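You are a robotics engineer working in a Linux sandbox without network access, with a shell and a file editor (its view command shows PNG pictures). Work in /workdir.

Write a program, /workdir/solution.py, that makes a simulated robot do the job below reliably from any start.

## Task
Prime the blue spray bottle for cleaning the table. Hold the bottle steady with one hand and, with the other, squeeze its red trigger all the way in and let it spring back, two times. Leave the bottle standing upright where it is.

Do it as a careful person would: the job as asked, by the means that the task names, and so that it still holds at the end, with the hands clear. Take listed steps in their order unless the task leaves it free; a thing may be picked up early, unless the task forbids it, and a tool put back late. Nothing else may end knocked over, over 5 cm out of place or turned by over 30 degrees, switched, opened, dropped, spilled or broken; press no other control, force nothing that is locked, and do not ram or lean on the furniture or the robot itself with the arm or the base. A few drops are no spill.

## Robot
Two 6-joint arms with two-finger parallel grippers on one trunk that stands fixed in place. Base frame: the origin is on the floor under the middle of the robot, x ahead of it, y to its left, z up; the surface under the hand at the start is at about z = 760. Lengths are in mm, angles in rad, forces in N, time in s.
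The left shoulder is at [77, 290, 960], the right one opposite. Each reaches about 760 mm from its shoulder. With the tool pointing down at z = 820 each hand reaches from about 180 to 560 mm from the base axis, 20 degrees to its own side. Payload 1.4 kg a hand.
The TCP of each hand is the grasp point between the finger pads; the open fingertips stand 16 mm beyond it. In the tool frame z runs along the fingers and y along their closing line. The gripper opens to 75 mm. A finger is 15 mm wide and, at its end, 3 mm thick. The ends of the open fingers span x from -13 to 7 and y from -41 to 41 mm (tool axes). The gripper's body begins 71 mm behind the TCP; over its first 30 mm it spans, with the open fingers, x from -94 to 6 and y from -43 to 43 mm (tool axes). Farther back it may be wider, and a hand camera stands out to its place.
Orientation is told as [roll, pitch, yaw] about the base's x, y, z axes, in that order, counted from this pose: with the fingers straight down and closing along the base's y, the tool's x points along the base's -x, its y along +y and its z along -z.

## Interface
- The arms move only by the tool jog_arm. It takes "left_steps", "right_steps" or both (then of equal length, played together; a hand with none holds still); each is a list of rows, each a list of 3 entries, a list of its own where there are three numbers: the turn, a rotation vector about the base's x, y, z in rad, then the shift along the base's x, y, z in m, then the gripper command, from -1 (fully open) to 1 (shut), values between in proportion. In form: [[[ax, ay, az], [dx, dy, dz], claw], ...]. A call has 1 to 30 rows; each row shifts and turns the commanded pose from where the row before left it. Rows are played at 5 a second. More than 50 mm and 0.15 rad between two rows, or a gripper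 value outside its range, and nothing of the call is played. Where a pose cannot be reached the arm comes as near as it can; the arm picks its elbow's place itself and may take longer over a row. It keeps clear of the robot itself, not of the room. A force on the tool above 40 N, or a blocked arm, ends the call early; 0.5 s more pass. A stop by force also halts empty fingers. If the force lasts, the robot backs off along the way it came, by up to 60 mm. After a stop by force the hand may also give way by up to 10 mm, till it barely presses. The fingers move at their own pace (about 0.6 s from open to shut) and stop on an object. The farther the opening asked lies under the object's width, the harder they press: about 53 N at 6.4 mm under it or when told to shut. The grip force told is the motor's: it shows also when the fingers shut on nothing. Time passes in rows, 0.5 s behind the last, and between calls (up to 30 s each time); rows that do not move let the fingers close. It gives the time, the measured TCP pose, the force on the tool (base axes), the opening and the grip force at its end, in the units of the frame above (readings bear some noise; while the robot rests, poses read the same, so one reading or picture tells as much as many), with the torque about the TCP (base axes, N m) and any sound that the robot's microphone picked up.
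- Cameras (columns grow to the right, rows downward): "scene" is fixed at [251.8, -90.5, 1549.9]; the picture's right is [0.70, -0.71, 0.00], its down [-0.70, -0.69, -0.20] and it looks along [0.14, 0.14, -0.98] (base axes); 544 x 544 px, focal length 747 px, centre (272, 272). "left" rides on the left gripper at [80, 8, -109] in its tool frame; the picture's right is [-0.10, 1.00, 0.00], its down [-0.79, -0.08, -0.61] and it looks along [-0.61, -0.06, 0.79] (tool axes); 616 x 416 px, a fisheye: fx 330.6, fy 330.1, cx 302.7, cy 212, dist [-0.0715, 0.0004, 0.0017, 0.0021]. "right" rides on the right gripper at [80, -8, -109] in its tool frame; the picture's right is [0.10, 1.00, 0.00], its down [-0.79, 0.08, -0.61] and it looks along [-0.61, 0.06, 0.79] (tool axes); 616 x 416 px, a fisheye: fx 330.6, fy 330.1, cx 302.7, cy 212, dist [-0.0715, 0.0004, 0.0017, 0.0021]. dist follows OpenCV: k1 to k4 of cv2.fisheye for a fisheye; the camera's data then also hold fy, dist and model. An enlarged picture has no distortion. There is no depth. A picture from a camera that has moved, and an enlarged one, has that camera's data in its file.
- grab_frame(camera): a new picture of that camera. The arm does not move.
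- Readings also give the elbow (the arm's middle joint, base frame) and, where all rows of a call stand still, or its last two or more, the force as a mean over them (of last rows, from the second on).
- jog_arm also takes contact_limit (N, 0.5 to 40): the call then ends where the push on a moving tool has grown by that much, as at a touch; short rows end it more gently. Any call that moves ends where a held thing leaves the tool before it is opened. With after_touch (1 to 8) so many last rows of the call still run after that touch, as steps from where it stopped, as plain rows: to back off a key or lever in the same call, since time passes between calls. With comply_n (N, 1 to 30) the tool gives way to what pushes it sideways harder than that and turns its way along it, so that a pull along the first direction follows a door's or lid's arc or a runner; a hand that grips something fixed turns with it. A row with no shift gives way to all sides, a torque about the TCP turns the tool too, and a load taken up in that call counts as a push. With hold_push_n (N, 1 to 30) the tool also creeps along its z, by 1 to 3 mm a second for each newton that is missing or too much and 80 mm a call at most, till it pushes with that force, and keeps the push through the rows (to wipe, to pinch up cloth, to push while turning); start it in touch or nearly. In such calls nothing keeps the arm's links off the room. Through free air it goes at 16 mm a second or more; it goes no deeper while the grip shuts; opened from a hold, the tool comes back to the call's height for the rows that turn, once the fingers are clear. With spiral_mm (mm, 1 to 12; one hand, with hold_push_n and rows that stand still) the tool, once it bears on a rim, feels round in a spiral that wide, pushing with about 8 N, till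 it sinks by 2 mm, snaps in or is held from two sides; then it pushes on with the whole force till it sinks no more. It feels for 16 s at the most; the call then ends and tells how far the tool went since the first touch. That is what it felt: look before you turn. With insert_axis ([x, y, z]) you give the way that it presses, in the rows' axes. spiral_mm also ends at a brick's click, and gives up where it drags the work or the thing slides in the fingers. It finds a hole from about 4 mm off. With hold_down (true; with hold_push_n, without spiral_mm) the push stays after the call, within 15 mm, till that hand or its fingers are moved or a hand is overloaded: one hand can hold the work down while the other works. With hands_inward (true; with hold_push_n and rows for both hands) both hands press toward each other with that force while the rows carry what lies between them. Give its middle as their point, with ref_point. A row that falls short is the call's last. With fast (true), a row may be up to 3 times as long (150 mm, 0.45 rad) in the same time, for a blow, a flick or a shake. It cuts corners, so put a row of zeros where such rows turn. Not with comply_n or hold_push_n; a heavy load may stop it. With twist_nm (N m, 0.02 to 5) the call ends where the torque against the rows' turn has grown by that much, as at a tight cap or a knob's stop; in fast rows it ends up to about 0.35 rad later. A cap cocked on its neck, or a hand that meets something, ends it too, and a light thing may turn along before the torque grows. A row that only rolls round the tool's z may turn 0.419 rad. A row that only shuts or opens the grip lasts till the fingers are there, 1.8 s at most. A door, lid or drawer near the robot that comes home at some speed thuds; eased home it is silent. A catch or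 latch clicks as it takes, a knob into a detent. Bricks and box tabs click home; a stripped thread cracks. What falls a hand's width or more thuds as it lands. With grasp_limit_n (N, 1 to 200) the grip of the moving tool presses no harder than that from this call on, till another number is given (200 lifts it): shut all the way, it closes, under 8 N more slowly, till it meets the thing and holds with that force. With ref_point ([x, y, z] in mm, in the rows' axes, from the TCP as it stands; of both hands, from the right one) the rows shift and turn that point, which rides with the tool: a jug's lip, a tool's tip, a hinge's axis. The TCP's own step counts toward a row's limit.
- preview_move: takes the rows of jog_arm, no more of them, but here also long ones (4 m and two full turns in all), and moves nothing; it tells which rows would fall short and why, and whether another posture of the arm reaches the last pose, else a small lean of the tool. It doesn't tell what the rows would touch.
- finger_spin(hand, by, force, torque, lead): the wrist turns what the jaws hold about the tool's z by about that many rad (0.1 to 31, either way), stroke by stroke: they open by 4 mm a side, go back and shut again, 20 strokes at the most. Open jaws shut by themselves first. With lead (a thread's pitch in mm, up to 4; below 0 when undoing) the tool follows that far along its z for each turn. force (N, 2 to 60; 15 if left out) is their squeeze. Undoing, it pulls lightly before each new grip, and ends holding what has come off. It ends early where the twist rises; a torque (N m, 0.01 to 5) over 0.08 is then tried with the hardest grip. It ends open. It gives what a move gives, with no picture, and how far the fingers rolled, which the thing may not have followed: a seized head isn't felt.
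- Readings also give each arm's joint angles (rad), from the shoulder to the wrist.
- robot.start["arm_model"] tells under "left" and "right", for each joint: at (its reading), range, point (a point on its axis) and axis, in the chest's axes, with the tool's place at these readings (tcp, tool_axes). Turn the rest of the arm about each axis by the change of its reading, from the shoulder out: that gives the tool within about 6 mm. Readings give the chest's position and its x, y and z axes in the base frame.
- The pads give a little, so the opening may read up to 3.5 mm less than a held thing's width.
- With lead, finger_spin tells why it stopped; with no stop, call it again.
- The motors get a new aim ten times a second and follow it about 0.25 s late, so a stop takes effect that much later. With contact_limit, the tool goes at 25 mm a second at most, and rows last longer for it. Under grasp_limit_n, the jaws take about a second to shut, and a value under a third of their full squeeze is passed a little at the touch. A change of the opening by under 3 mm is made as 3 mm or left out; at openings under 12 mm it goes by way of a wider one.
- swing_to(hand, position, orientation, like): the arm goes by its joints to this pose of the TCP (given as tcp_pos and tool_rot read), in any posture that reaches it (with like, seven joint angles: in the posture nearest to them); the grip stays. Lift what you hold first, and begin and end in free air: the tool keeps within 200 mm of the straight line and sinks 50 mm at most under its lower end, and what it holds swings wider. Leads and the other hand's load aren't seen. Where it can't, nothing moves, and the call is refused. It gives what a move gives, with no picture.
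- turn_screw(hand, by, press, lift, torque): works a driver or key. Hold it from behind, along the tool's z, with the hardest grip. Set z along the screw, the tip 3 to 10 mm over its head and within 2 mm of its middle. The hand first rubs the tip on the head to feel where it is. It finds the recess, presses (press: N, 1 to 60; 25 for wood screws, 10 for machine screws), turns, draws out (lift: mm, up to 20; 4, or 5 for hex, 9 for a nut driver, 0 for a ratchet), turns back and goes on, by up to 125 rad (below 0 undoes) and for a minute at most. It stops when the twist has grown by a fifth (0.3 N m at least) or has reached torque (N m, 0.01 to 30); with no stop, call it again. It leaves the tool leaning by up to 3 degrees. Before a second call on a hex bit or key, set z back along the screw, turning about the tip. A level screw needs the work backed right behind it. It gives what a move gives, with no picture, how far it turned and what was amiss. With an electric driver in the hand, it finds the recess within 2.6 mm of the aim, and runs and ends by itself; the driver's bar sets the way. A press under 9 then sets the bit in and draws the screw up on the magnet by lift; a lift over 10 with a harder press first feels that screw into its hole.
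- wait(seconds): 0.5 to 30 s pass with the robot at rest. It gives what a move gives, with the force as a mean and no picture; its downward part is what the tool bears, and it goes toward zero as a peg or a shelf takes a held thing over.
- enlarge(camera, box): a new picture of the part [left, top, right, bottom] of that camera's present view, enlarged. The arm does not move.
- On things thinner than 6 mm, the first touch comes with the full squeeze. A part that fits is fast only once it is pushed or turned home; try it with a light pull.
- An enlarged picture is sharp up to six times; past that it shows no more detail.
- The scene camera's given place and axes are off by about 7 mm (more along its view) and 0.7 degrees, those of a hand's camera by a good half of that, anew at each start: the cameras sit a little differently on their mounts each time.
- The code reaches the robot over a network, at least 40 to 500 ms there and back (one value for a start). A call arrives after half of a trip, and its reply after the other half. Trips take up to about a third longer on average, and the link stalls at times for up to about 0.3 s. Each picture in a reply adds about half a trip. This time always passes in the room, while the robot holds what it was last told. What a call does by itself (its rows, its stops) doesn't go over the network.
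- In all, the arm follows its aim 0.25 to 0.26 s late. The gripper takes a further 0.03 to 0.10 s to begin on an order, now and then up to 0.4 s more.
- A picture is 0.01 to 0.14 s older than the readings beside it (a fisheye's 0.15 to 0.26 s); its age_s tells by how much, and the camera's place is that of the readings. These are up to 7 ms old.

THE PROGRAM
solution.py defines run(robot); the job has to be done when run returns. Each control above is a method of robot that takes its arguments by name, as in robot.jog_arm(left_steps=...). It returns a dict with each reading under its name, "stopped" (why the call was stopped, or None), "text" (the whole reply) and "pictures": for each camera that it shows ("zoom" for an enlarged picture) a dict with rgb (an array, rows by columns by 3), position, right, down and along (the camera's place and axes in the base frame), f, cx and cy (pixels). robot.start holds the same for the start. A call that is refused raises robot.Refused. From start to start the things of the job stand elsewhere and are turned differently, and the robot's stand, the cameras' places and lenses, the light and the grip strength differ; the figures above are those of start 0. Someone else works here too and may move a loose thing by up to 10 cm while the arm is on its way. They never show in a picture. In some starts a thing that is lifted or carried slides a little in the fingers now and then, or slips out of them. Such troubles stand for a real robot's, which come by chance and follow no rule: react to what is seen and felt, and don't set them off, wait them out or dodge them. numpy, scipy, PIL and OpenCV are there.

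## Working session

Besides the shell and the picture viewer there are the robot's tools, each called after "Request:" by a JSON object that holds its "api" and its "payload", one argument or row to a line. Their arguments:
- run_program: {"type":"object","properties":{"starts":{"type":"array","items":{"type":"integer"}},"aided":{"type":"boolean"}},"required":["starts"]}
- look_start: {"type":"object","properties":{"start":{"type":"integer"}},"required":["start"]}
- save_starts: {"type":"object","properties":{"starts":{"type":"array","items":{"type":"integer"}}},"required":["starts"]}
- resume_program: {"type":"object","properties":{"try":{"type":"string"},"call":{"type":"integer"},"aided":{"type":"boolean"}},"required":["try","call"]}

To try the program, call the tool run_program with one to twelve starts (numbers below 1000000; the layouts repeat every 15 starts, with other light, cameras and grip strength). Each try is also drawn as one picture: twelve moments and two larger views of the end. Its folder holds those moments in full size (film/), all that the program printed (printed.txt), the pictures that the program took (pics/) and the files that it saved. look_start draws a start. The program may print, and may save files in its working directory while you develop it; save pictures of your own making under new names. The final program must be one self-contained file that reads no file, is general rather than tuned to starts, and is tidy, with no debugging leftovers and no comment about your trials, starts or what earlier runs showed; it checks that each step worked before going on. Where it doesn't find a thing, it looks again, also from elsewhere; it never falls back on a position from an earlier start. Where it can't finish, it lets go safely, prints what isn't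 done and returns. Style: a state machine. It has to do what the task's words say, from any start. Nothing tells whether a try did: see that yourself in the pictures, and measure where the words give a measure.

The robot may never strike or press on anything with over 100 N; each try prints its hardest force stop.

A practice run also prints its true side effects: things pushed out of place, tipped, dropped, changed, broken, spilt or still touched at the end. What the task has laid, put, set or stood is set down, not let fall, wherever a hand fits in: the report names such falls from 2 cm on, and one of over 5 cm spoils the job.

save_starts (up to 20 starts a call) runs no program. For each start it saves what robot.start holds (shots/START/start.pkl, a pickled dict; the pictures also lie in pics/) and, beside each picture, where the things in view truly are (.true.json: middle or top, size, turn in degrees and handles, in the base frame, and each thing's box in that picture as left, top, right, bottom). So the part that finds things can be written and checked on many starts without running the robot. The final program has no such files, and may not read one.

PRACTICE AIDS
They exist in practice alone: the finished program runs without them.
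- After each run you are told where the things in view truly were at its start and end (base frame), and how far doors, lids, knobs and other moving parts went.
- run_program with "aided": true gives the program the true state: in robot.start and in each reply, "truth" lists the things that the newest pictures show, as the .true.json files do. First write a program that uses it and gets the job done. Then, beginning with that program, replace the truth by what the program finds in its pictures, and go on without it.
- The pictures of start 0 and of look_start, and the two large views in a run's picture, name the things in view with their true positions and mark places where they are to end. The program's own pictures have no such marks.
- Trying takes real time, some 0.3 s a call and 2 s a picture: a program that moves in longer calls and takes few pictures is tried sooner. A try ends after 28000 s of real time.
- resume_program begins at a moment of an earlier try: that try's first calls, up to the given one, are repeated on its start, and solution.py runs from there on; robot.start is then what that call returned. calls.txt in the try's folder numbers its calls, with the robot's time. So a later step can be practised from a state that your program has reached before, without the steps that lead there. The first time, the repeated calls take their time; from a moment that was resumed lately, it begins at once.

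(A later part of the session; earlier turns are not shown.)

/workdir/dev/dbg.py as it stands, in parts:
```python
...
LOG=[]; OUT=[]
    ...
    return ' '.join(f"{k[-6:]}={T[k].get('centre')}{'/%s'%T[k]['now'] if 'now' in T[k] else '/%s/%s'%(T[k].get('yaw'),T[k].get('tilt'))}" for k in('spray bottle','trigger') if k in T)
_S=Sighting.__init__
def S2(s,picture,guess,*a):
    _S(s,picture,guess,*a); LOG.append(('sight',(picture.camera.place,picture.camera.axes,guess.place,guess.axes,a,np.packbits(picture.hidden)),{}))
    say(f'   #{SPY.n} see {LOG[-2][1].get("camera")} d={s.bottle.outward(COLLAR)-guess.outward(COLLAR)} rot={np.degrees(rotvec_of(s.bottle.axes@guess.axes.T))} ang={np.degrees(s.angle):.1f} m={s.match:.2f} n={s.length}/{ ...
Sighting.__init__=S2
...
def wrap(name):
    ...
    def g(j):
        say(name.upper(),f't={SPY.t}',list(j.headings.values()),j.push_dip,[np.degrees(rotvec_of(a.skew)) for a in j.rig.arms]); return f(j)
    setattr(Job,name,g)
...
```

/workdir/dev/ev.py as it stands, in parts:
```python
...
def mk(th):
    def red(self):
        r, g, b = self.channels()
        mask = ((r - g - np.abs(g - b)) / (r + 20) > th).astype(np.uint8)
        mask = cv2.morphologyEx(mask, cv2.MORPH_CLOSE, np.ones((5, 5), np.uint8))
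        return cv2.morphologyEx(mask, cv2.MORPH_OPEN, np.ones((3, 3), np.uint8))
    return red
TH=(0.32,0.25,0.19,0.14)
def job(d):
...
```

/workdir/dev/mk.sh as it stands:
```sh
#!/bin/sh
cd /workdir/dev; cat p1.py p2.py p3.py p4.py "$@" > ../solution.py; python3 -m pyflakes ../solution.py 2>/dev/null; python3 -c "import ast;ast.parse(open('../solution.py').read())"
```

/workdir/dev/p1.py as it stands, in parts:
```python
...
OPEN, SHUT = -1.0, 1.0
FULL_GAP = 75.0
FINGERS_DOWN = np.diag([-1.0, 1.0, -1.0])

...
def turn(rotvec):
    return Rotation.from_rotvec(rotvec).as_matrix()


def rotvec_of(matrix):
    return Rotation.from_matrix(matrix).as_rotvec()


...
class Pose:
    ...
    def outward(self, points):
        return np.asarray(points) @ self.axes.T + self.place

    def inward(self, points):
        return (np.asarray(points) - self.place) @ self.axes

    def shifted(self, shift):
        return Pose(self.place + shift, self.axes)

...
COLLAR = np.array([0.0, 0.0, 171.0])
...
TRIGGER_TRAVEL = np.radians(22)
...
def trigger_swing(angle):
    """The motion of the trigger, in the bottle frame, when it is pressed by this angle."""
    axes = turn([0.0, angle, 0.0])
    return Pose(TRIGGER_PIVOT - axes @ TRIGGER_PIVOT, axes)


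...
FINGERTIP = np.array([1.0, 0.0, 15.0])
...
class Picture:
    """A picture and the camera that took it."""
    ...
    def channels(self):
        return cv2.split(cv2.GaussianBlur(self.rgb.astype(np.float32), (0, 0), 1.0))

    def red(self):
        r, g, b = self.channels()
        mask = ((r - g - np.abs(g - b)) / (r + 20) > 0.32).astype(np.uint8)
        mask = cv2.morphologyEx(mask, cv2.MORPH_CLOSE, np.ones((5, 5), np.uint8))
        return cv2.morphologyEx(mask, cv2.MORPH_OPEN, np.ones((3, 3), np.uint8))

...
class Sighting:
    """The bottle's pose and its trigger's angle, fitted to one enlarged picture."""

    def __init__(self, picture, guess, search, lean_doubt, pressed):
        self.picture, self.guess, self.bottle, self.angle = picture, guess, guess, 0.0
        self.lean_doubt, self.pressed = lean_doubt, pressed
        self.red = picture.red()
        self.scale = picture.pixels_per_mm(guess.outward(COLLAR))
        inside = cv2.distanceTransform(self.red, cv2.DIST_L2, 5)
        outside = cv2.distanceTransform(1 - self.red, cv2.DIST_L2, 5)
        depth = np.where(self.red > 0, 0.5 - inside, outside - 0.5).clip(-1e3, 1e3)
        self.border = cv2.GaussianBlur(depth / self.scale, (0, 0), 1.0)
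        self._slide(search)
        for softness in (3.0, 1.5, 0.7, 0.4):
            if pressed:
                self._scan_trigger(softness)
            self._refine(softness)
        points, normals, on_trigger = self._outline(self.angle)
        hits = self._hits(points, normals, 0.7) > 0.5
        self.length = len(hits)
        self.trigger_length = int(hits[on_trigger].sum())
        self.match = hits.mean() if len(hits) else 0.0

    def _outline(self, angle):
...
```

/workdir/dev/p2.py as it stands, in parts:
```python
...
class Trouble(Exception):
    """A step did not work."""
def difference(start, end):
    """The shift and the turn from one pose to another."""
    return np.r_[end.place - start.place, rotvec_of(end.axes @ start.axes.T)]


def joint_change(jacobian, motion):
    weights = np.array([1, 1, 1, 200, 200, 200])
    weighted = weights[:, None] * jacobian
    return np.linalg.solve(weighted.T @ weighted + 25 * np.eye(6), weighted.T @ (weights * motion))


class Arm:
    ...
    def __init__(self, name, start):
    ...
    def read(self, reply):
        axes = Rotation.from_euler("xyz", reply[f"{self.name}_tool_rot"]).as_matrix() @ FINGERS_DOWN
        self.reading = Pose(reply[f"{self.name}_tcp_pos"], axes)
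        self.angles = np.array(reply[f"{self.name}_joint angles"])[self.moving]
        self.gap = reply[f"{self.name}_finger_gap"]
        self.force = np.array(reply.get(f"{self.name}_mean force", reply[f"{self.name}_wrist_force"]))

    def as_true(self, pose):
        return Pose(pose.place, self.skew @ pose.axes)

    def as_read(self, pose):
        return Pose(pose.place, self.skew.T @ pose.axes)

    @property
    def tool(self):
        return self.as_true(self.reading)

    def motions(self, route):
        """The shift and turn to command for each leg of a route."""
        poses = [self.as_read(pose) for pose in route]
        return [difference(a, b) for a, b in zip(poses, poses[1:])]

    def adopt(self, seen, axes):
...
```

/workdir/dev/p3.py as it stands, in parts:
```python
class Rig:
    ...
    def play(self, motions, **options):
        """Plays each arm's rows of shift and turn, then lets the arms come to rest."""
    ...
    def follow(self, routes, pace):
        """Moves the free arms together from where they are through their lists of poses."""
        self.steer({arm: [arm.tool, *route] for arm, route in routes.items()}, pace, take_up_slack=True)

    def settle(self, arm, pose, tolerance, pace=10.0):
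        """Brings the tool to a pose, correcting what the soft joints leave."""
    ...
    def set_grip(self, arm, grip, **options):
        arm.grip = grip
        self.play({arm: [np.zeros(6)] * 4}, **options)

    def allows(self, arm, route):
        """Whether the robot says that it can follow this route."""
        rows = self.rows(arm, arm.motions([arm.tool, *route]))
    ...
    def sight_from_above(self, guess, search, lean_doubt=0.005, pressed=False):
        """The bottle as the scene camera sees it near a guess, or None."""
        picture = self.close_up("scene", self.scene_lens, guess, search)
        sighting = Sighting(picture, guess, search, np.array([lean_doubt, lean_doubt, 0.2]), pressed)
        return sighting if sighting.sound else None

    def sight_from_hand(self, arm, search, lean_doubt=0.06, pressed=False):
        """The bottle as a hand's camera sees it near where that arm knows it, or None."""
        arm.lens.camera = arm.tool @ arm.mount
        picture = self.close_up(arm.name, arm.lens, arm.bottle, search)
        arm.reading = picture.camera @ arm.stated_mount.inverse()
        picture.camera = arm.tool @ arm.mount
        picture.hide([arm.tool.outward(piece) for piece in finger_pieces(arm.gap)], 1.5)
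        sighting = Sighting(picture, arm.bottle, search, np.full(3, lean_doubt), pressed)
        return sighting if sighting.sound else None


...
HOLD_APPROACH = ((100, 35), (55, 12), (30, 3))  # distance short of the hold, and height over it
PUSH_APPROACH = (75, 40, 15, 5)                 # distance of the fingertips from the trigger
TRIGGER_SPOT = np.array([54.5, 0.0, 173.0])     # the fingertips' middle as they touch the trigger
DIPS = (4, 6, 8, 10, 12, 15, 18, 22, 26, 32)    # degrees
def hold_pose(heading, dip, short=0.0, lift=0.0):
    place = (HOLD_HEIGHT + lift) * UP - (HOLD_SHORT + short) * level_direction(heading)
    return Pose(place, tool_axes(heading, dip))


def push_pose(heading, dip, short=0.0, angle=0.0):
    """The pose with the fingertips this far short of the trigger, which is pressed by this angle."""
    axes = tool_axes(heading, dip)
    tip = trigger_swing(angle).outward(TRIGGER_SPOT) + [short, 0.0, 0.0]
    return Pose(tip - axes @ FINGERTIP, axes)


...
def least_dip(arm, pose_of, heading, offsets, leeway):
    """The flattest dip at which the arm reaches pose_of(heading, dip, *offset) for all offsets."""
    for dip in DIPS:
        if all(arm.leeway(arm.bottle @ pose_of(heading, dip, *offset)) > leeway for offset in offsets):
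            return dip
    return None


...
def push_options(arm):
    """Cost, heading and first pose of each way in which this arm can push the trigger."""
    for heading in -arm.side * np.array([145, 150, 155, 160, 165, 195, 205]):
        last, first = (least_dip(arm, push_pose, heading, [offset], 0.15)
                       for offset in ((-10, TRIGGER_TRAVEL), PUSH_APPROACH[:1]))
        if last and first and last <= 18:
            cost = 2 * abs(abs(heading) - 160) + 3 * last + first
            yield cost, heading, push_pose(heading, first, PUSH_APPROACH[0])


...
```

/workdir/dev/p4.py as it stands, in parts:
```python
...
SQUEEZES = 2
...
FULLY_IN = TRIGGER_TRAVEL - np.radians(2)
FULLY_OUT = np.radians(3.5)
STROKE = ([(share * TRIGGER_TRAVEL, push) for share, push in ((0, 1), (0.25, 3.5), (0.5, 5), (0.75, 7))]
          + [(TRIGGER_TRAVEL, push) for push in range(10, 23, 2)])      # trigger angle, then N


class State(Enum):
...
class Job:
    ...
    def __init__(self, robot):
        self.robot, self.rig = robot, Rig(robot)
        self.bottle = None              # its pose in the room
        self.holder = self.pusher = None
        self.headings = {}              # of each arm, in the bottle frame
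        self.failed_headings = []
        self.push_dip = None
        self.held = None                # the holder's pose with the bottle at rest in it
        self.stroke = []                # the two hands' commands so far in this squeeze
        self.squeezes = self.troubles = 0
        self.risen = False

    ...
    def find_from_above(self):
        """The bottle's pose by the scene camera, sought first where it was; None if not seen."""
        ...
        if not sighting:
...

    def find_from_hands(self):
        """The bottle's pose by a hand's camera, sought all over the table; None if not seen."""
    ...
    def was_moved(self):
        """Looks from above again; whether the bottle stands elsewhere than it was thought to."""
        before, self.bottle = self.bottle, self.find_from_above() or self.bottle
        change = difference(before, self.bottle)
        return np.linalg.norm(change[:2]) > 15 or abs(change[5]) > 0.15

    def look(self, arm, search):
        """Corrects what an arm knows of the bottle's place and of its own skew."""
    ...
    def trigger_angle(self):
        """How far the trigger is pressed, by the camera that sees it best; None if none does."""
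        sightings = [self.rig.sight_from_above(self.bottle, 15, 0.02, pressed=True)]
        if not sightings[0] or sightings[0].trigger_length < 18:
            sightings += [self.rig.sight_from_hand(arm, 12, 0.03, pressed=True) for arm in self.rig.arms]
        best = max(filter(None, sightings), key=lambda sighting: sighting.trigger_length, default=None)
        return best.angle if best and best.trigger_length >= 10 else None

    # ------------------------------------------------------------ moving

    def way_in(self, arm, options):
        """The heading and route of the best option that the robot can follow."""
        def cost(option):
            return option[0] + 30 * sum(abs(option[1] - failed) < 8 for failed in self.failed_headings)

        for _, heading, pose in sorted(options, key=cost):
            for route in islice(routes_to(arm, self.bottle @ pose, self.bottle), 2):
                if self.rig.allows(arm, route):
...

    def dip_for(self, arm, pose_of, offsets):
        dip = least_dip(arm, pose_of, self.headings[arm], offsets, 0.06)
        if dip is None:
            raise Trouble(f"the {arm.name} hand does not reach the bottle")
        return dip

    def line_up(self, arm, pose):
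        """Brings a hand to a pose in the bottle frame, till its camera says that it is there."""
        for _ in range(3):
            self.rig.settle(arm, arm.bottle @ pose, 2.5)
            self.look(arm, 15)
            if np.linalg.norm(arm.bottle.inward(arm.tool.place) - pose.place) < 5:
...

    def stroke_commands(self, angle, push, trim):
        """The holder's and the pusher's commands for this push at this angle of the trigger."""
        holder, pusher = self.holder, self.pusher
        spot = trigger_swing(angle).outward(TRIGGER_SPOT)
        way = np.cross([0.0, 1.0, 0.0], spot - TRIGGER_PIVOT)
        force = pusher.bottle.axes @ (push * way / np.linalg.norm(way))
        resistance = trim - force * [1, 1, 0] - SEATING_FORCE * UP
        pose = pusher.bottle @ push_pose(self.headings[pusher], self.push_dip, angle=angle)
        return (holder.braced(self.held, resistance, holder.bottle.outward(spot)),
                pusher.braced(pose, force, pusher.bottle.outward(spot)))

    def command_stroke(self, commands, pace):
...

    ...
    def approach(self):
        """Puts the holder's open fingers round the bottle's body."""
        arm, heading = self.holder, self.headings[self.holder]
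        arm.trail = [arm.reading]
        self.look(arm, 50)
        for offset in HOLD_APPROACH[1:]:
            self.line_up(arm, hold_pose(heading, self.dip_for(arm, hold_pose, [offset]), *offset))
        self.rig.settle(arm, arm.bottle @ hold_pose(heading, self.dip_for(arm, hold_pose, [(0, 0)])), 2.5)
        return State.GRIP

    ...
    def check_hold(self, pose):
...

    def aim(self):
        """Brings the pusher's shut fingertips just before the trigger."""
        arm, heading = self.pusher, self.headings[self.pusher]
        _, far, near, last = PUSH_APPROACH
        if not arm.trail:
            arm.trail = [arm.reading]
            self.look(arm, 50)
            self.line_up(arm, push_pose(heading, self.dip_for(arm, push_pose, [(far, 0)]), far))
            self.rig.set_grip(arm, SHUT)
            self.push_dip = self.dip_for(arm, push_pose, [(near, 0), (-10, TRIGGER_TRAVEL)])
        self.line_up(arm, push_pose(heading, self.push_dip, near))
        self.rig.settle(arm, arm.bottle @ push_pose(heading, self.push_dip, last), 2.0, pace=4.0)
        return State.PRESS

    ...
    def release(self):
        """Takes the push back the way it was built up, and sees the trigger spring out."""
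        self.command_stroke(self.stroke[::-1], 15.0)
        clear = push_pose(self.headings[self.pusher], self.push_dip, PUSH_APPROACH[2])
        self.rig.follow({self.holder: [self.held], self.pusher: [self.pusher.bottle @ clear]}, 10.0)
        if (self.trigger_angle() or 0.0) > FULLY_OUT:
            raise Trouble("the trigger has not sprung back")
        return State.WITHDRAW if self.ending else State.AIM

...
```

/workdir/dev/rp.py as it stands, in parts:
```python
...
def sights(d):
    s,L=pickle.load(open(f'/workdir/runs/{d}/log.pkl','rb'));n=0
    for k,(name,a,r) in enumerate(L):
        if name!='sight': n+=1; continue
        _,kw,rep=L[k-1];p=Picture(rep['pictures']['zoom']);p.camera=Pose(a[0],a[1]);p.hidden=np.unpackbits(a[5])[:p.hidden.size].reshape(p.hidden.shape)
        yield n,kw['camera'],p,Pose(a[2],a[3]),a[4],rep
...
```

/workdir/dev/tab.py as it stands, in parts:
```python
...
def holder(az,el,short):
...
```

```bash
cd /workdir/dev; cat > ev2.py <<'EOF'
import pickle,numpy as np,re
np.set_printoptions(precision=2,suppress=True,linewidth=200)
R=pickle.load(open('ev.pkl','rb'))
for c in('scene','left','right'):
    A=np.array([r[4] for r in R if r[2]==c and not r[3]])
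    for k in(1,2,3): print(c,k,'median',np.median(A[:,k,1:7]-A[:,0,1:7],0),'p95',np.percentile(np.abs(A[:,k,1:7]-A[:,0,1:7]),95,axis=0))
# angle errors
T={}
for d in set(r[0] for r in R):
    last=None
    for l in open(f'../runs/{d}/trace.txt'):
        m=re.match(r'\s+#(\d+) see (\w+)',l)
        if m:
            if m[2]=='scene' and 'rigger' in l: last=float(l.strip().split('/')[-1])
            T[d,int(m[1])]=last
for c in('scene','left','right'):
    E=np.array([r[4][:,7]-T[r[0],r[1]] for r in R if r[2]==c and r[3]]);N=np.array([r[4][:,8] for r in R if r[2]==c and r[3]])
    print(c,'angle err mean',E.mean(0),'sd',E.std(0),'min',E.min(0),'max',E.max(0),'nmin',N.min(0))
for r in R:
    if r[0].endswith('55') and r[1] in(9,22): print(r[4])
EOF
python3 ev2.py
```

```text
scene 1 median [-0.89 -0.07  2.13 -0.08  0.01 -0.14] p95 [1.65 1.06 4.29 0.14 0.07 0.26]
scene 2 median [-1.54 -0.11  3.78 -0.13  0.02 -0.25] p95 [2.73 1.88 7.08 0.22 0.09 0.45]
scene 3 median [-2.09 -0.18  5.01 -0.17  0.03 -0.35] p95 [3.74 2.64 9.95 0.29 0.11 0.59]
left 1 median [-0.84  0.51 -0.61  0.05  0.04  0.25] p95 [2.93 2.1  1.11 0.35 0.34 1.23]
left 2 median [-1.59  0.99 -0.98  0.13  0.08  0.4 ] p95 [5.72 5.72 2.31 0.74 0.64 1.98]
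left 3 median [-2.25  1.35 -1.39  0.18  0.13  0.55] p95 [7.02 6.65 3.12 0.74 0.79 2.75]
right 1 median [-0.29 -1.46 -0.42  0.2  -0.28 -0.11] p95 [0.51 2.28 0.92 0.73 2.63 0.32]
right 2 median [-0.54 -2.79 -0.77  0.38 -0.79 -0.26] p95 [0.96 4.24 1.34 1.34 3.26 0.53]
right 3 median [-0.8  -3.98 -1.24  0.57 -1.03 -0.38] p95 [2.01 7.5  2.37 2.75 3.69 0.91]
scene angle err mean [0.16 0.07 0.15 0.24] sd [0.65 0.33 0.32 0.3 ] min [-0.87 -0.63 -0.57 -0.47] max [4.23 0.83 1.   1.07] nmin [13. 16. 20. 18.]
left angle err mean [-6.9  -2.28 -1.04 -0.46] sd [7.98 3.72 2.2  1.05] min [-25.06 -11.79  -8.05  -3.06] max [-0.95  0.13  0.28  0.37] nmin [ 0. 12. 13. 13.]
right angle err mean [-2.53 -2.22 -0.68 -1.46] sd [1.81 2.55 2.67 3.84] min [-4.82 -5.58 -4.18 -6.  ] max [1.62 4.18 4.35 5.91] nmin [2. 2. 5. 5.]
[[ 0.66  4.37 -3.04 26.18 -5.53  4.51 -2.07  0.   51.  ]
 [ 0.75 -3.48  4.61 23.78 -6.48  4.49  0.9   0.   53.  ]
 [ 0.86 -5.51  6.8  23.2  -6.4   3.98  1.49  0.   63.  ]
 [ 0.84 -6.77  8.11 22.86 -6.24  3.84  1.77  0.   64.  ]]
[[ 0.62 -0.75  0.63 31.07 -4.64  7.97 -0.46  0.   23.  ]
 [ 0.6  -1.55  1.92 30.31 -4.32  8.3  -0.82  0.   20.  ]
 [ 0.71 -8.65 11.58 24.84 -5.65  3.96  0.33  0.   22.  ]
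 [ 0.79 -9.49 12.91 24.16 -5.47  4.17  0.33  0.   31.  ]]
```

```bash
cd /workdir/dev; python3 - <<'EOF'
s=open('ev.py').read()
s=s.replace("mask = ((r - g - np.abs(g - b)) / (r + 20) > th).astype(np.uint8)","""v=(r - g - np.abs(g - b)) / (r + 20)
        mask=(v>0.32).astype(np.uint8)|cv2.erode((v>th[0]).astype(np.uint8),cv2.getStructuringElement(cv2.MORPH_ELLIPSE,(th[1],th[1])))""")
s=s.replace("TH=(0.32,0.25,0.19,0.14)","TH=((0.32,1),(0.18,3),(0.18,5),(0.13,5))").replace("Pool(4)","Pool(2)").replace("'ev.pkl'","'ev.pkl'")
open('ev.py','w').write(s)
EOF
time python3 ev.py; python3 ev2.py
```

```text
scene False 89 mean [0.94 0.95 0.95 0.95] min [0.67 0.7  0.7  0.7 ] p10 [0.87 0.94 0.91 0.94] best 0.96 0.7
scene True 122 mean [0.88 0.94 0.93 0.94] min [0.63 0.8  0.75 0.8 ] p10 [0.74 0.87 0.87 0.87] best 0.95 0.82
left False 54 mean [0.91 0.94 0.93 0.94] min [0.62 0.58 0.6  0.6 ] p10 [0.86 0.91 0.88 0.91] best 0.94 0.62
left True 14 mean [0.64 0.89 0.8  0.87] min [0.45 0.8  0.54 0.63] p10 [0.47 0.86 0.69 0.84] best 0.9 0.8
right False 74 mean [0.9  0.96 0.95 0.93] min [0.71 0.81 0.8  0.62] p10 [0.79 0.89 0.85 0.79] best 0.97 0.82
right True 14 mean [0.92 0.98 0.97 0.92] min [0.79 0.8  0.79 0.79] p10 [0.81 0.97 0.86 0.8 ] best 0.99 0.81
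scene 1 median [-0.11  0.    0.28 -0.02 -0.01 -0.03] p95 [0.54 0.36 1.46 0.13 0.05 0.16]
scene 2 median [-0.  0.  0. -0. -0. -0.] p95 [0.12 0.06 0.34 0.03 0.01 0.05]
scene 3 median [-0.02 -0.    0.03 -0.   -0.   -0.01] p95 [0.24 0.19 0.68 0.08 0.02 0.11]
left 1 median [-0.19  0.1  -0.12  0.01 -0.01  0.06] p95 [1.21 0.85 0.49 0.22 0.31 0.56]
left 2 median [-0.01  0.   -0.   -0.   -0.    0.  ] p95 [0.88 0.86 0.37 0.3  0.1  0.46]
left 3 median [-0.04  0.02 -0.02 -0.01 -0.01  0.02] p95 [1.03 1.03 0.5  0.42 0.24 0.76]
right 1 median [-0.15 -0.47 -0.19  0.05 -0.37 -0.06] p95 [0.48 1.95 0.54 0.58 2.98 0.36]
right 2 median [-0.02 -0.04  0.    0.   -0.08 -0.  ] p95 [0.25 0.86 0.34 0.41 2.69 0.17]
right 3 median [-0.1  -0.16 -0.04  0.   -0.21 -0.02] p95 [1.11 3.34 1.18 1.4  3.01 0.46]
scene angle err mean [ 0.16 -0.12 -0.05 -0.09] sd [0.65 0.35 0.38 0.36] min [-0.87 -0.99 -0.89 -0.93] max [4.23 0.63 0.78 0.71] nmin [13. 19. 15. 18.]
left angle err mean [-6.9  -0.81 -2.85 -1.94] sd [7.98 1.14 6.66 5.23] min [-25.06  -3.37 -25.91 -20.61] max [-0.95  0.24  0.38  0.5 ] nmin [ 0. 13.  9. 12.]
right angle err mean [-2.53 -1.03 -1.76 -2.74] sd [1.81 2.54 1.44 2.12] min [-4.82 -4.61 -3.98 -5.73] max [1.62 4.85 1.63 1.58] nmin [2. 2. 2. 2.]
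[[ 0.66  4.37 -3.04 26.18 -5.53  4.51 -2.07  0.   51.  ]
 [ 0.77 -3.02  4.04 23.98 -6.61  3.97  1.11  0.   54.  ]
 [ 0.73  0.13  0.83 24.84 -6.22  4.7  -0.24  0.   54.  ]
 [ 0.74 -2.28  3.37 24.16 -6.7   4.19  0.78  0.   51.  ]]
[[ 0.62 -0.75  0.63 31.07 -4.64  7.97 -0.46  0.   23.  ]
 [ 0.58 -0.95  0.97 30.83 -4.51  8.39 -0.94  0.   19.  ]
 [ 0.6   0.1  -0.48 31.83 -4.89  7.96 -0.89  0.   19.  ]
 [ 0.6   0.54 -1.03 32.19 -5.21  8.49 -1.82  0.   20.  ]]
real	5m48.211s
user	10m59.087s
sys	0m25.186s
```

```bash
cd /workdir/dev; cat > ev3.py <<'EOF'
from ev import *
R=pickle.load(open('ev.pkl','rb'))
np.set_printoptions(precision=2)
low={(r[0],r[1]):r[4] for r in R if r[4][1,0]<0.86 and not r[3]}
for d in sorted(set(k[0] for k in low)):
    for n,c,p,g,a,rep in sights(d):
        if (d,n) in low:
            o=[low[d,n][1,:4]]
            for th in((0.11,3),(0.27,3)):
                Picture.red=mk(th);S=Sighting(p,g,*a);o.append(np.r_[S.match,S.bottle.outward(COLLAR)-g.outward(COLLAR)])
            print(d,n,c,*o)
EOF
python3 ev3.py
```

```text
011_start31 6 scene [ 0.81 -0.72 -0.04  1.78] [ 0.81 -1.73 -0.19  4.09] [ 0.79 -0.62 -0.02  1.49]
011_start31 23 right [0.81 0.52 4.1  1.96] [ 0.66 -0.04  1.55  1.51] [0.85 1.21 6.4  2.76]
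011_start31 25 right [ 0.84 -1.51 -4.77 -1.95] [ 0.62 -0.68 -2.55  0.26] [ 0.85 -1.06 -3.21 -1.48]
011_start31 39 right [ 0.81  1.59 -3.51  0.94] [0.56 5.8  9.79 9.55] [ 0.84  1.84 -2.77  1.02]
011_start44 2 scene [ 0.7   6.29 -1.13 -3.2 ] [ 0.71  5.56 -0.86 -1.74] [ 0.7   6.62 -1.23 -3.85]
011_start44 18 scene [ 0.77 -4.4   1.74  8.58] [ 0.76 -4.97  1.93  9.72] [ 0.75 -4.1   1.64  7.99]
013_start45 2 scene [ 0.77  2.07  1.09 -3.51] [ 0.76  2.    1.1  -3.37] [ 0.78  2.19  1.11 -3.8 ]
013_start48 2 scene [ 0.75  1.29 -2.15  1.76] [ 0.74  0.91 -2.29  3.03] [ 0.74  1.47 -2.08  1.15]
013_start49 18 right [  0.86 -19.93  -1.46  -3.89] [  0.58 -19.74  -4.37  -5.27] [  0.98 -19.89  -1.18  -3.86]
013_start50 2 scene [ 0.77  3.2  -1.2  -5.4 ] [ 0.77  2.72 -0.82 -4.11] [ 0.76  3.71 -1.61 -6.76]
013_start55 9 left [ 0.77 -3.02  4.04 23.98] [ 0.82 -5.64  6.71 23.27] [ 0.68  4.01 -2.69 26.07]
013_start55 22 left [ 0.58 -0.95  0.97 30.83] [ 0.82 -8.88 11.74 24.71] [ 0.62 -0.75  0.63 31.07]
013_start55 35 left [ 0.76 -1.06  3.21 22.93] [ 0.85 -4.14  6.29 22.15] [ 0.72  4.73 -2.24 24.59]
013_start59 22 right [ 0.86 -0.99  1.4   0.19] [ 0.96 -1.04  1.25  0.1 ] [ 0.84 -1.    1.34  0.12]
013_start59 26 right [ 0.84  0.26  1.82 -0.03] [ 0.91 -0.08  0.13 -0.29] [0.84 0.43 2.44 0.12]
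```

```bash
cd /workdir/dev; python3 - <<'EOF'
s=open('p1.py').read()
s=s.replace('''    def red(self):
        r, g, b = self.channels()
        mask = ((r - g - np.abs(g - b)) / (r + 20) > 0.32).astype(np.uint8)
''','''    def red(self, palest=0.18):
        """What is deep red, and the inside of paler reds, such as glossy faces."""
        r, g, b = self.channels()
        redness = (r - g - np.abs(g - b)) / (r + 20)
        pale = cv2.erode((redness > palest).astype(np.uint8), cv2.getStructuringElement(cv2.MORPH_CROSS, (3, 3)))
        mask = (redness > 0.32).astype(np.uint8) | pale
''')
s=s.replace('''    def __init__(self, picture, guess, search, lean_doubt, pressed):
        self.picture, self.guess, self.bottle, self.angle = picture, guess, guess, 0.0
        self.lean_doubt, self.pressed = lean_doubt, pressed
        self.red = picture.red()
''','''    def __init__(self, picture, guess, search, lean_doubt, pressed, palest):
        self.picture, self.guess, self.bottle, self.angle = picture, guess, guess, 0.0
        self.lean_doubt, self.pressed = lean_doubt, pressed
        self.red = picture.red(palest)
''')
s=s.replace('''        self.match = hits.mean() if len(hits) else 0.0
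''','''        self.match = hits.mean() if len(hits) >= 40 else 0.0
''').replace("        self.length = len(hits)\n","")
s=s[:s.index("    @property\n    def sound")].rstrip()+'''


def sight(picture, guess, search, lean_doubt, pressed):
    """The best fit of the bottle near a guess, or None if no fit matches the picture."""
    fits = []
    for palest in (0.18, 0.11, 0.28):
        fits.append(Sighting(picture, guess, search, lean_doubt, pressed, palest))
        if fits[-1].match > 0.88:
            break
    best = max(fits, key=lambda fit: fit.match)
    return best if best.match >= 0.6 else None
'''
s=s.replace("FULL_GAP = 75.0\n","")
open('p1.py','w').write(s)

s=open('p2.py').read()
s=s.replace('''        sighting = Sighting(picture, guess, search, np.array([lean_doubt, lean_doubt, 0.2]), pressed)
        return sighting if sighting.sound else None
''','''        return sight(picture, guess, search, np.array([lean_doubt, lean_doubt, 0.2]), pressed)
''')
s=s.replace('''        sighting = Sighting(picture, arm.bottle, search, np.full(3, lean_doubt), pressed)
        return sighting if sighting.sound else None
''','''        return sight(picture, arm.bottle, search, np.full(3, lean_doubt), pressed)
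''')
s=s.replace('''        self.play({arm: [np.zeros(6)] * 4}, **options)
''','''        self.play({arm: [np.zeros(6)] * 4}, **options)
        if grip == OPEN and arm.gap < 70:
            raise Trouble(f"the {arm.name} hand does not open")
''')
open('p2.py','w').write(s)
EOF
grep -n "sound\|class Rig" p*.py | grep -v plan
```

```text
p3.py:3:class Rig:
p3.py:88:        return sighting if sighting.sound else None
p3.py:98:        return sighting if sighting.sound else None
```

```bash
cd /workdir/dev; python3 - <<'EOF'
s=open('p3.py').read()
def rep(a,b):
    global s
    assert s.count(a)==1,a
    s=s.replace(a,b)
rep('''        sighting = Sighting(picture, guess, search, np.array([lean_doubt, lean_doubt, 0.2]), pressed)
        return sighting if sighting.sound else None
''','''        return sight(picture, guess, search, np.array([lean_doubt, lean_doubt, 0.2]), pressed)
''')
rep('''        sighting = Sighting(picture, arm.bottle, search, np.full(3, lean_doubt), pressed)
        return sighting if sighting.sound else None
''','''        return sight(picture, arm.bottle, search, np.full(3, lean_doubt), pressed)
''')
rep('''        self.play({arm: [np.zeros(6)] * 4}, **options)
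''','''        self.play({arm: [np.zeros(6)] * 4}, **options)
        if grip == OPEN and arm.gap < 70:
            raise Trouble(f"the {arm.name} hand does not open")
''')
open('p3.py','w').write(s)

s=open('p4.py').read()
rep('''STROKE = ([(share * TRIGGER_TRAVEL, push) for share, push in ((0, 1), (0.25, 3.5), (0.5, 5), (0.75, 7))]
          + [(TRIGGER_TRAVEL, push) for push in range(10, 23, 2)])      # trigger angle, then N
''','''FIRM_PUSH, MOST_PUSH = 14, 22       # N
STROKE = ([(share * TRIGGER_TRAVEL, push) for share, push in ((0, 1), (0.25, 3.5), (0.5, 5), (0.75, 7))]
          + [(TRIGGER_TRAVEL, push) for push in range(10, MOST_PUSH + 1, 2)])
''')
rep('''    def dip_for(self, arm, pose_of, offsets):
        dip = least_dip(arm, pose_of, self.headings[arm], offsets, 0.06)
        if dip is None:
            raise Trouble(f"the {arm.name} hand does not reach the bottle")
        return dip

    def line_up(self, arm, pose):
        """Brings a hand to a pose in the bottle frame, till its camera says that it is there."""
        for _ in range(3):
            self.rig.settle(arm, arm.bottle @ pose, 2.5)
''','''    def flattest(self, arm, pose_of, offset, *later_offsets):
        """pose_of at an offset, with the flattest dip at which the arm also reaches the later ones."""
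        dip = least_dip(arm, pose_of, self.headings[arm], (offset, *later_offsets), 0.07)
        if dip is None:
            raise Trouble(f"the {arm.name} hand does not reach the bottle")
        self.dips[arm] = dip
        return pose_of(self.headings[arm], dip, *offset)

    def line_up(self, arm, pose_of, *offsets):
        """Brings a hand to a pose in the bottle frame, till its camera says that it is there."""
        for _ in range(3):
            pose = self.flattest(arm, pose_of, *offsets)
            self.rig.settle(arm, arm.bottle @ pose, 2.5)
''')
rep('''        self.headings = {}              # of each arm, in the bottle frame
        self.failed_headings = []
        self.push_dip = None
''','''        self.headings, self.dips = {}, {}   # of each arm, in the bottle frame
        self.failed_headings = []
''')
rep('''    def stroke_commands(self, angle, push, trim):
        """The holder's and the pusher's commands for this push at this angle of the trigger."""
''','''    def pushing(self, short=0.0, angle=0.0):
        """The pusher's pose this far short of the trigger, which is pressed by this angle."""
        arm = self.pusher
        return arm.bottle @ push_pose(self.headings[arm], self.dips[arm], short, angle)

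    def fingertip(self):
        """Where the pusher's fingertips are in the frame of the bottle, which goes with the holder."""
        drift = self.holder.tool.place - self.held.place
        return self.pusher.bottle.inward(self.pusher.tool.outward(FINGERTIP) - drift)

    def stroke_commands(self, angle, push, trim, aside):
        """The holder's and the pusher's commands for this push at this angle of the trigger."""
''')
rep('''        pose = pusher.bottle @ push_pose(self.headings[pusher], self.push_dip, angle=angle)
''','''        pose = self.pushing(angle=angle).shifted(aside * pusher.bottle.axes[:, 1])
''')
rep('''        arm, heading = self.holder, self.headings[self.holder]
        arm.trail = [arm.reading]
        self.look(arm, 50)
        for offset in HOLD_APPROACH[1:]:
            self.line_up(arm, hold_pose(heading, self.dip_for(arm, hold_pose, [offset]), *offset))
        self.rig.settle(arm, arm.bottle @ hold_pose(heading, self.dip_for(arm, hold_pose, [(0, 0)])), 2.5)
''','''        arm = self.holder
        arm.trail = [arm.reading]
        self.look(arm, 50)
        for offset in HOLD_APPROACH[1:]:
            self.line_up(arm, hold_pose, offset)
        self.rig.settle(arm, arm.bottle @ self.flattest(arm, hold_pose, (0, 0)), 2.5)
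''')
a=s.index("        arm, heading = self.pusher, self.headings[self.pusher]");b=s.index("        if (self.trigger_angle() or 0.0) > FULLY_OUT")
s=s[:a]+'''        arm = self.pusher
        _, far, near, last = PUSH_APPROACH
        if not arm.trail:
            arm.trail = [arm.reading]
            self.look(arm, 50)
            self.line_up(arm, push_pose, (far, 0))
            self.rig.set_grip(arm, SHUT)
        self.line_up(arm, push_pose, (near, 0), PUSH_END)
        self.rig.settle(arm, self.pushing(last), 2.0, pace=4.0)
        return State.PRESS

    def press(self):
        """Pushes harder step by step, the holder bracing alike, till the trigger is at its stop."""
        self.stroke = [(self.holder.tool, self.pusher.tool)]
        trim, aside, seen = np.zeros(3), 0.0, None
        for angle, push in STROKE:
            trim = trim + 0.3 * (self.held.place - self.holder.tool.place) * [1, 1, 0]
            self.stroke.append(self.stroke_commands(angle, push, trim, aside))
            self.command_stroke(self.stroke[-2:], 6.0)
            if push >= FIRM_PUSH:
                before, seen = seen, self.trigger_angle()
                if self.at_stop(push, before, seen):
                    self.squeezes += 1
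                    return State.RELEASE
            self.check_hold(self.held)
            tip = self.fingertip()
            if abs(tip[1]) > 9 or tip[0] < 18:
                raise Trouble("the fingertips are off the trigger")
            aside -= 0.7 * tip[1]
        raise Trouble("the trigger does not go all the way in")

    def at_stop(self, push, before, seen):
        """Whether the trigger is right in, and more push took it no farther."""
        if seen is None:
            end = trigger_swing(TRIGGER_TRAVEL).outward(TRIGGER_SPOT)
            return push >= MOST_PUSH - 2 and 18 < self.fingertip()[0] < end[0]
        still = before is not None and seen - before < np.radians(0.7)
        return seen > FULLY_IN and (still or push == MOST_PUSH)

    def release(self):
        """Takes the push back the way it was built up, and sees the trigger spring out."""
        self.command_stroke(self.stroke[::-1], 15.0)
        self.rig.follow({self.holder: [self.held], self.pusher: [self.pushing(PUSH_APPROACH[2])]}, 10.0)
'''+s[b:]
open('p4.py','w').write(s)

s=open('p3.py').read()
rep("for offset in ((-10, TRIGGER_TRAVEL), PUSH_APPROACH[:1]))","for offset in (PUSH_END, PUSH_APPROACH[:1]))")
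rep("TRIGGER_SPOT = ","PUSH_END = (-10, TRIGGER_TRAVEL)                 # the farthest that the pusher is sent\nTRIGGER_SPOT = ")
open('p3.py','w').write(s)

s=open('dbg.py').read()
s=s.replace("j.push_dip","list(j.dips.values())").replace("{s.length}/","/").replace("list(j.headings.values())","[int(h) for h in j.headings.values()]").replace("[np.degrees(rotvec_of(a.skew)) for a in j.rig.arms]","*[np.degrees(rotvec_of(a.skew)) for a in j.rig.arms]")
s=s.replace('''LOG[-2][1].get("camera")''','''CAM()''').replace("_S=Sighting.__init__","def CAM(): return next(l[1].get('camera') for l in LOG[::-1] if l[0]!='sight')\n_S=Sighting.__init__")
open('dbg.py','w').write(s)
s=open('rp.py').read()
s=s.replace("        if name!='sight': n+=1; continue\n        _,kw,rep=L[k-1];","        if name!='sight': n+=1; kw,rep=a,r; continue\n        ")
open('rp.py','w').write(s)
EOF
sed -n '/def verify/,/^def run/p' p4.py
```

```text
    def verify(self):
        if self.squeezes < SQUEEZES:
            print(f"Not done: the trigger was squeezed {self.squeezes} of {SQUEEZES} times.")
        elif self.rig.sight_from_above(self.bottle, 20) or self.find_from_hands():
            print(f"Done: the trigger was squeezed {SQUEEZES} times and the bottle stands upright.")
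        else:
            print("Not done: the trigger was squeezed, but the bottle is not seen upright in its place.")
        return State.DONE


def run(robot):
```

```bash
cd /workdir/dev; python3 - <<'EOF'
s=open('p4.py').read()
def rep(a,b):
    global s
    assert s.count(a)==1,a
    s=s.replace(a,b)
rep('''        elif self.rig.sight_from_above(self.bottle, 20) or self.find_from_hands():
            print(f"Done: the trigger was squeezed {SQUEEZES} times and the bottle stands upright.")
        else:
            print("Not done: the trigger was squeezed, but the bottle is not seen upright in its place.")
''','''            return State.DONE
        seen = self.find_from_above() or self.find_from_hands()
        if not seen or apart(seen, self.bottle, 40, 0.45):
            print("Not done: the trigger was squeezed, but the bottle is not seen upright in its place.")
        elif self.trigger_stuck():
            print("Not done: the trigger has not sprung back.")
        else:
            print(f"Done: the trigger was squeezed {SQUEEZES} times and the bottle stands upright.")
''')
rep('''        change = difference(before, self.bottle)
        return np.linalg.norm(change[:2]) > 15 or abs(change[5]) > 0.15
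''','''        return apart(before, self.bottle, 15, 0.15)
''')
rep('''        if (self.trigger_angle() or 0.0) > FULLY_OUT:
''','''        if self.trigger_stuck():
''')
rep('''    # ------------------------------------------------------------ moving
''','''    def trigger_stuck(self):
        angle = self.trigger_angle()
        return angle is not None and angle > FULLY_OUT

    # ------------------------------------------------------------ moving
''')
open('p4.py','w').write(s)
s=open('p2.py').read()
rep('''def joint_change(''','''def apart(one, other, distance, angle):
    """Whether two poses on the table differ by more than this distance or this turn."""
    change = difference(one, other)
    return np.linalg.norm(change[:2]) > distance or abs(change[5]) > angle


def joint_change(''')
open('p2.py','w').write(s)
EOF
sh mk.sh dbg.py
cat > sumr.sh <<'EOF'
#!/bin/sh
for d in "$@"; do echo "== $d $(grep -m1 '^PRESS' $d/trace.txt | cut -c1-90) | $(tail -1 $d/printed.txt | cut -c1-20)"; grep -E 'TROUBLE|out of reach|fall short|stopped' $d/trace.txt | cut -c1-200 | uniq -c | head -8
awk '/TIP/{t=$0} /see scene/{s=$0} /^RELEASE/{print t; print s}' $d/trace.txt | sed -E 's/.*see scene.*(ang=[^ ]*) (m=[^ ]*) (n=[^ ]*)( bottle=([^r]*) rigger.*\]\/([-0-9.]*))?/        \1 \2 \3 true \6 \5/' | cut -c1-150 | paste - -
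echo "   worst match: $(grep -o '#[0-9]* see [a-z]* .*m=[0-9.]*' $d/trace.txt | sed -E 's/#([0-9]*) see ([a-z]*) .*m=(.*)/\3 \2 \1/' | sort -r | awk '!s[$3]++' | sort | head -3 | tr '\n' ' ')"; done
EOF
```

```text
(no output)
```

Request:
{"api": "run_program", "payload": {
  "starts": [70,72,74,61,64,66,68,73],
  "aided": true
}}

```text
start 70: the program ran to its end; ended at 111 s after 63 calls; force stops 0; side effects: none; picture: runs/014_start70/film.png
truly, at the start (base frame, mm): spray bottle middle [347.0, -50.0, 848.0], turned 90.0 degrees; trigger middle [347.0, -90.0, 951.0], turned to -0.0 degrees (shut 0.0, open 22.0); nozzle middle [347.0, -97.0, 990.0], turned to 0.0 degrees (shut 0.0, open 90.0); spray head middle [347.0, -48.0, 885.0], turned 90.0 degrees; tall wardrobe door middle [452.0, 506.0, 1021.0], turned to 0.0 degrees (shut 0.0, open 100.0); microfibre cloth middle [678.0, -301.0, 775.0], its own corners [[622.0, -238.0, 768.0], [619.0, -247.0, 774.0], [611.0, -249.0, 780.0], [627.0, -237.0, 785.0]], 28% lying open; tray middle [713.0, -335.0, 772.0], turned -90.0 degrees
truly, at the end (base frame, mm): spray bottle middle [347.0, -51.0, 848.0], turned 89.0 degrees; trigger middle [346.0, -91.0, 951.0], turned to -0.0 degrees (shut 0.0, open 22.0); nozzle middle [346.0, -97.0, 990.0], turned to 0.0 degrees (shut 0.0, open 90.0); spray head middle [347.0, -48.0, 885.0], turned 89.0 degrees; tall wardrobe door middle [452.0, 506.0, 1021.0], turned to 0.0 degrees (shut 0.0, open 100.0)
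truly, parts that move: trigger turns from 0 (shut) to 22 (open) degrees: -0 at the start, -0 to 22 on the way, -0 at the end; nozzle turns from 0 (shut) to 90 (open) degrees: 0 at the start, 0 to 0 on the way, 0 at the end; tall wardrobe door turns from 0 (shut) to 100 (open) degrees: 0 at the start, 0 to 0 on the way, 0 at the end
Done: the trigger was squeezed 2 times and the bottle stands upright.

start 72: the program ran to its end; ended at 103 s after 70 calls; force stops 0; side effects: none; picture: runs/014_start72/film.png
truly, at the start (base frame, mm): spray bottle middle [366.0, 0.0, 848.0], turned 90.0 degrees; trigger middle [366.0, -40.0, 951.0], turned to -0.0 degrees (shut 0.0, open 22.0); nozzle middle [366.0, -47.0, 990.0], turned to 0.0 degrees (shut 0.0, open 90.0); spray head middle [366.0, 2.0, 885.0], turned 90.0 degrees; microfibre cloth middle [678.0, -251.0, 775.0], its own corners [[622.0, -188.0, 768.0], [619.0, -197.0, 774.0], [611.0, -199.0, 780.0], [627.0, -187.0, 785.0]], 28% lying open; tray middle [713.0, -285.0, 772.0], turned -90.0 degrees; tall wardrobe door middle [452.0, 556.0, 1021.0], turned to 0.0 degrees (shut 0.0, open 100.0)
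truly, at the end (base frame, mm): spray bottle middle [367.0, 1.0, 848.0], turned 92.0 degrees; trigger middle [369.0, -39.0, 951.0], turned to -0.0 degrees (shut 0.0, open 22.0); nozzle middle [369.0, -45.0, 990.0], turned to 0.0 degrees (shut 0.0, open 90.0); spray head middle [367.0, 4.0, 885.0], turned 92.0 degrees; tall wardrobe door middle [452.0, 556.0, 1021.0], turned to 0.0 degrees (shut 0.0, open 100.0)
truly, parts that move: trigger turns from 0 (shut) to 22 (open) degrees: -0 at the start, -0 to 22 on the way, -0 at the end; nozzle turns from 0 (shut) to 90 (open) degrees: 0 at the start, 0 to 0 on the way, 0 at the end; tall wardrobe door turns from 0 (shut) to 100 (open) degrees: 0 at the start, 0 to 0 on the way, 0 at the end
Done: the trigger was squeezed 2 times and the bottle stands upright.

start 74: the program ran to its end; ended at 100 s after 71 calls; force stops 0; side effects: none; picture: runs/014_start74/film.png
truly, at the start (base frame, mm): spray bottle middle [363.0, 50.0, 848.0], turned 90.0 degrees; trigger middle [363.0, 10.0, 951.0], turned to -0.0 degrees (shut 0.0, open 22.0); nozzle middle [363.0, 3.0, 990.0], turned to 0.0 degrees (shut 0.0, open 90.0); spray head middle [363.0, 52.0, 885.0], turned 90.0 degrees; tall wardrobe door middle [502.0, 606.0, 1021.0], turned to 0.0 degrees (shut 0.0, open 100.0)
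truly, at the end (base frame, mm): spray bottle middle [364.0, 48.0, 848.0], turned 89.0 degrees; trigger middle [363.0, 8.0, 951.0], turned to -0.0 degrees (shut 0.0, open 22.0); spray head middle [364.0, 51.0, 885.0], turned 89.0 degrees; nozzle middle [363.0, 2.0, 990.0], turned to 0.0 degrees (shut 0.0, open 90.0)
truly, parts that move: trigger turns from 0 (shut) to 22 (open) degrees: -0 at the start, -0 to 22 on the way, -0 at the end; nozzle turns from 0 (shut) to 90 (open) degrees: 0 at the start, 0 to 0 on the way, 0 at the end; tall wardrobe door turns from 0 (shut) to 100 (open) degrees: 0 at the start, 0 to 0 on the way, 0 at the end
Done: the trigger was squeezed 2 times and the bottle stands upright.

start 61: the program ran to its end; ended at 129 s after 70 calls; force stops 0; side effects: none; picture: runs/014_start61/film.png
truly, at the start (base frame, mm): spray bottle middle [500.0, 198.0, 848.0], turned 90.0 degrees; trigger middle [500.0, 158.0, 951.0], turned to -0.0 degrees (shut 0.0, open 22.0); spray head middle [500.0, 200.0, 885.0], turned 90.0 degrees; nozzle middle [500.0, 151.0, 990.0], turned to 0.0 degrees (shut 0.0, open 90.0); tall wardrobe door middle [452.0, 606.0, 1021.0], turned to 0.0 degrees (shut 0.0, open 100.0)
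truly, at the end (base frame, mm): spray bottle middle [500.0, 197.0, 848.0], turned 90.0 degrees; trigger middle [500.0, 156.0, 951.0], turned to -0.0 degrees (shut 0.0, open 22.0); spray head middle [500.0, 199.0, 885.0], turned 90.0 degrees; nozzle middle [500.0, 150.0, 990.0], turned to 0.0 degrees (shut 0.0, open 90.0); tall wardrobe door middle [452.0, 606.0, 1021.0], turned to 0.0 degrees (shut 0.0, open 100.0)
truly, parts that move: trigger turns from 0 (shut) to 22 (open) degrees: -0 at the start, -0 to 22 on the way, -0 at the end; nozzle turns from 0 (shut) to 90 (open) degrees: 0 at the start, 0 to 0 on the way, 0 at the end; tall wardrobe door turns from 0 (shut) to 100 (open) degrees: 0 at the start, 0 to 0 on the way, 0 at the end
Done: the trigger was squeezed 2 times and the bottle stands upright.

start 64: the program ran to its end; ended at 119 s after 71 calls; force stops 0; side effects: none; picture: runs/014_start64/film.png
truly, at the start (base frame, mm): spray bottle middle [500.0, 178.0, 848.0], turned 90.0 degrees; trigger middle [500.0, 138.0, 951.0], turned to -0.0 degrees (shut 0.0, open 22.0); spray head middle [500.0, 180.0, 885.0], turned 90.0 degrees; nozzle middle [500.0, 131.0, 990.0], turned to 0.0 degrees (shut 0.0, open 90.0); tall wardrobe door middle [452.0, 556.0, 1021.0], turned to 0.0 degrees (shut 0.0, open 100.0)
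truly, at the end (base frame, mm): spray bottle middle [499.0, 177.0, 848.0], turned 87.0 degrees; trigger middle [497.0, 137.0, 951.0], turned to -0.0 degrees (shut 0.0, open 22.0); nozzle middle [497.0, 130.0, 990.0], turned to 0.0 degrees (shut 0.0, open 90.0); spray head middle [499.0, 179.0, 885.0], turned 87.0 degrees; tall wardrobe door middle [452.0, 556.0, 1021.0], turned to 0.0 degrees (shut 0.0, open 100.0)
truly, parts that move: trigger turns from 0 (shut) to 22 (open) degrees: -0 at the start, -0 to 22 on the way, -0 at the end; nozzle turns from 0 (shut) to 90 (open) degrees: 0 at the start, 0 to 0 on the way, 0 at the end; tall wardrobe door turns from 0 (shut) to 100 (open) degrees: 0 at the start, 0 to 0 on the way, 0 at the end
Done: the trigger was squeezed 2 times and the bottle stands upright.

start 66: the program ran to its end; ended at 93 s after 65 calls; force stops 0; side effects: none; picture: runs/014_start66/film.png
truly, at the start (base frame, mm): spray bottle middle [500.0, 58.0, 848.0], turned 90.0 degrees; trigger middle [500.0, 18.0, 951.0], turned to -0.0 degrees (shut 0.0, open 22.0); nozzle middle [500.0, 11.0, 990.0], turned to 0.0 degrees (shut 0.0, open 90.0); spray head middle [500.0, 60.0, 885.0], turned 90.0 degrees; tall wardrobe door middle [452.0, 506.0, 1021.0], turned to 0.0 degrees (shut 0.0, open 100.0)
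truly, at the end (base frame, mm): spray bottle middle [500.0, 56.0, 848.0], turned 91.0 degrees; trigger middle [500.0, 16.0, 951.0], turned to -0.0 degrees (shut 0.0, open 22.0); spray head middle [500.0, 59.0, 885.0], turned 91.0 degrees; nozzle middle [500.0, 10.0, 990.0], turned to 0.0 degrees (shut 0.0, open 90.0); tall wardrobe door middle [452.0, 506.0, 1021.0], turned to 0.0 degrees (shut 0.0, open 100.0)
truly, parts that move: trigger turns from 0 (shut) to 22 (open) degrees: -0 at the start, -0 to 22 on the way, -0 at the end; nozzle turns from 0 (shut) to 90 (open) degrees: 0 at the start, 0 to 0 on the way, 0 at the end; tall wardrobe door turns from 0 (shut) to 100 (open) degrees: 0 at the start, 0 to 0 on the way, 0 at the end
Done: the trigger was squeezed 2 times and the bottle stands upright.

start 68: the program ran to its end; ended at 118 s after 71 calls; force stops 0; side effects: none; picture: runs/014_start68/film.png
truly, at the start (base frame, mm): spray bottle middle [500.0, 90.0, 848.0], turned 90.0 degrees; trigger middle [500.0, 50.0, 951.0], turned to -0.0 degrees (shut 0.0, open 22.0); spray head middle [500.0, 92.0, 885.0], turned 90.0 degrees; nozzle middle [500.0, 43.0, 990.0], turned to 0.0 degrees (shut 0.0, open 90.0); tall wardrobe door middle [452.0, 556.0, 1021.0], turned to 0.0 degrees (shut 0.0, open 100.0); microfibre cloth middle [678.0, -251.0, 775.0], its own corners [[622.0, -188.0, 768.0], [619.0, -197.0, 774.0], [611.0, -199.0, 780.0], [627.0, -187.0, 785.0]], 28% lying open
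truly, at the end (base frame, mm): spray bottle middle [499.0, 89.0, 848.0], turned 90.0 degrees; trigger middle [499.0, 49.0, 951.0], turned to -0.0 degrees (shut 0.0, open 22.0); spray head middle [499.0, 92.0, 885.0], turned 90.0 degrees; nozzle middle [499.0, 43.0, 990.0], turned to 0.0 degrees (shut 0.0, open 90.0); tall wardrobe door middle [452.0, 556.0, 1021.0], turned to 0.0 degrees (shut 0.0, open 100.0)
truly, parts that move: trigger turns from 0 (shut) to 22 (open) degrees: -0 at the start, -0 to 22 on the way, -0 at the end; nozzle turns from 0 (shut) to 90 (open) degrees: 0 at the start, 0 to 0 on the way, 0 at the end; tall wardrobe door turns from 0 (shut) to 100 (open) degrees: 0 at the start, 0 to 0 on the way, 0 at the end
Done: the trigger was squeezed 2 times and the bottle stands upright.

start 73: the program ran to its end; ended at 98 s after 70 calls; force stops 0; side effects: none; picture: runs/014_start73/film.png
truly, at the start (base frame, mm): spray bottle middle [500.0, 57.0, 848.0], turned 90.0 degrees; trigger middle [500.0, 17.0, 951.0], turned to -0.0 degrees (shut 0.0, open 22.0); nozzle middle [500.0, 10.0, 990.0], turned to 0.0 degrees (shut 0.0, open 90.0); spray head middle [500.0, 59.0, 885.0], turned 90.0 degrees; tall wardrobe door middle [452.0, 506.0, 1021.0], turned to 0.0 degrees (shut 0.0, open 100.0); microfibre cloth middle [678.0, -301.0, 775.0], its own corners [[622.0, -238.0, 768.0], [619.0, -247.0, 774.0], [611.0, -249.0, 780.0], [627.0, -237.0, 785.0]], 28% lying open
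truly, at the end (base frame, mm): spray bottle middle [500.0, 55.0, 848.0], turned 89.0 degrees; trigger middle [499.0, 15.0, 951.0], turned to -0.0 degrees (shut 0.0, open 22.0); spray head middle [500.0, 58.0, 885.0], turned 89.0 degrees; nozzle middle [499.0, 9.0, 990.0], turned to 0.0 degrees (shut 0.0, open 90.0); tall wardrobe door middle [452.0, 506.0, 1021.0], turned to 0.0 degrees (shut 0.0, open 100.0)
truly, parts that move: trigger turns from 0 (shut) to 22 (open) degrees: -0 at the start, -0 to 22 on the way, -0 at the end; nozzle turns from 0 (shut) to 90 (open) degrees: 0 at the start, 0 to 0 on the way, 0 at the end; tall wardrobe door turns from 0 (shut) to 100 (open) degrees: 0 at the start, 0 to 0 on the way, 0 at the end
Done: the trigger was squeezed 2 times and the bottle stands upright.
```

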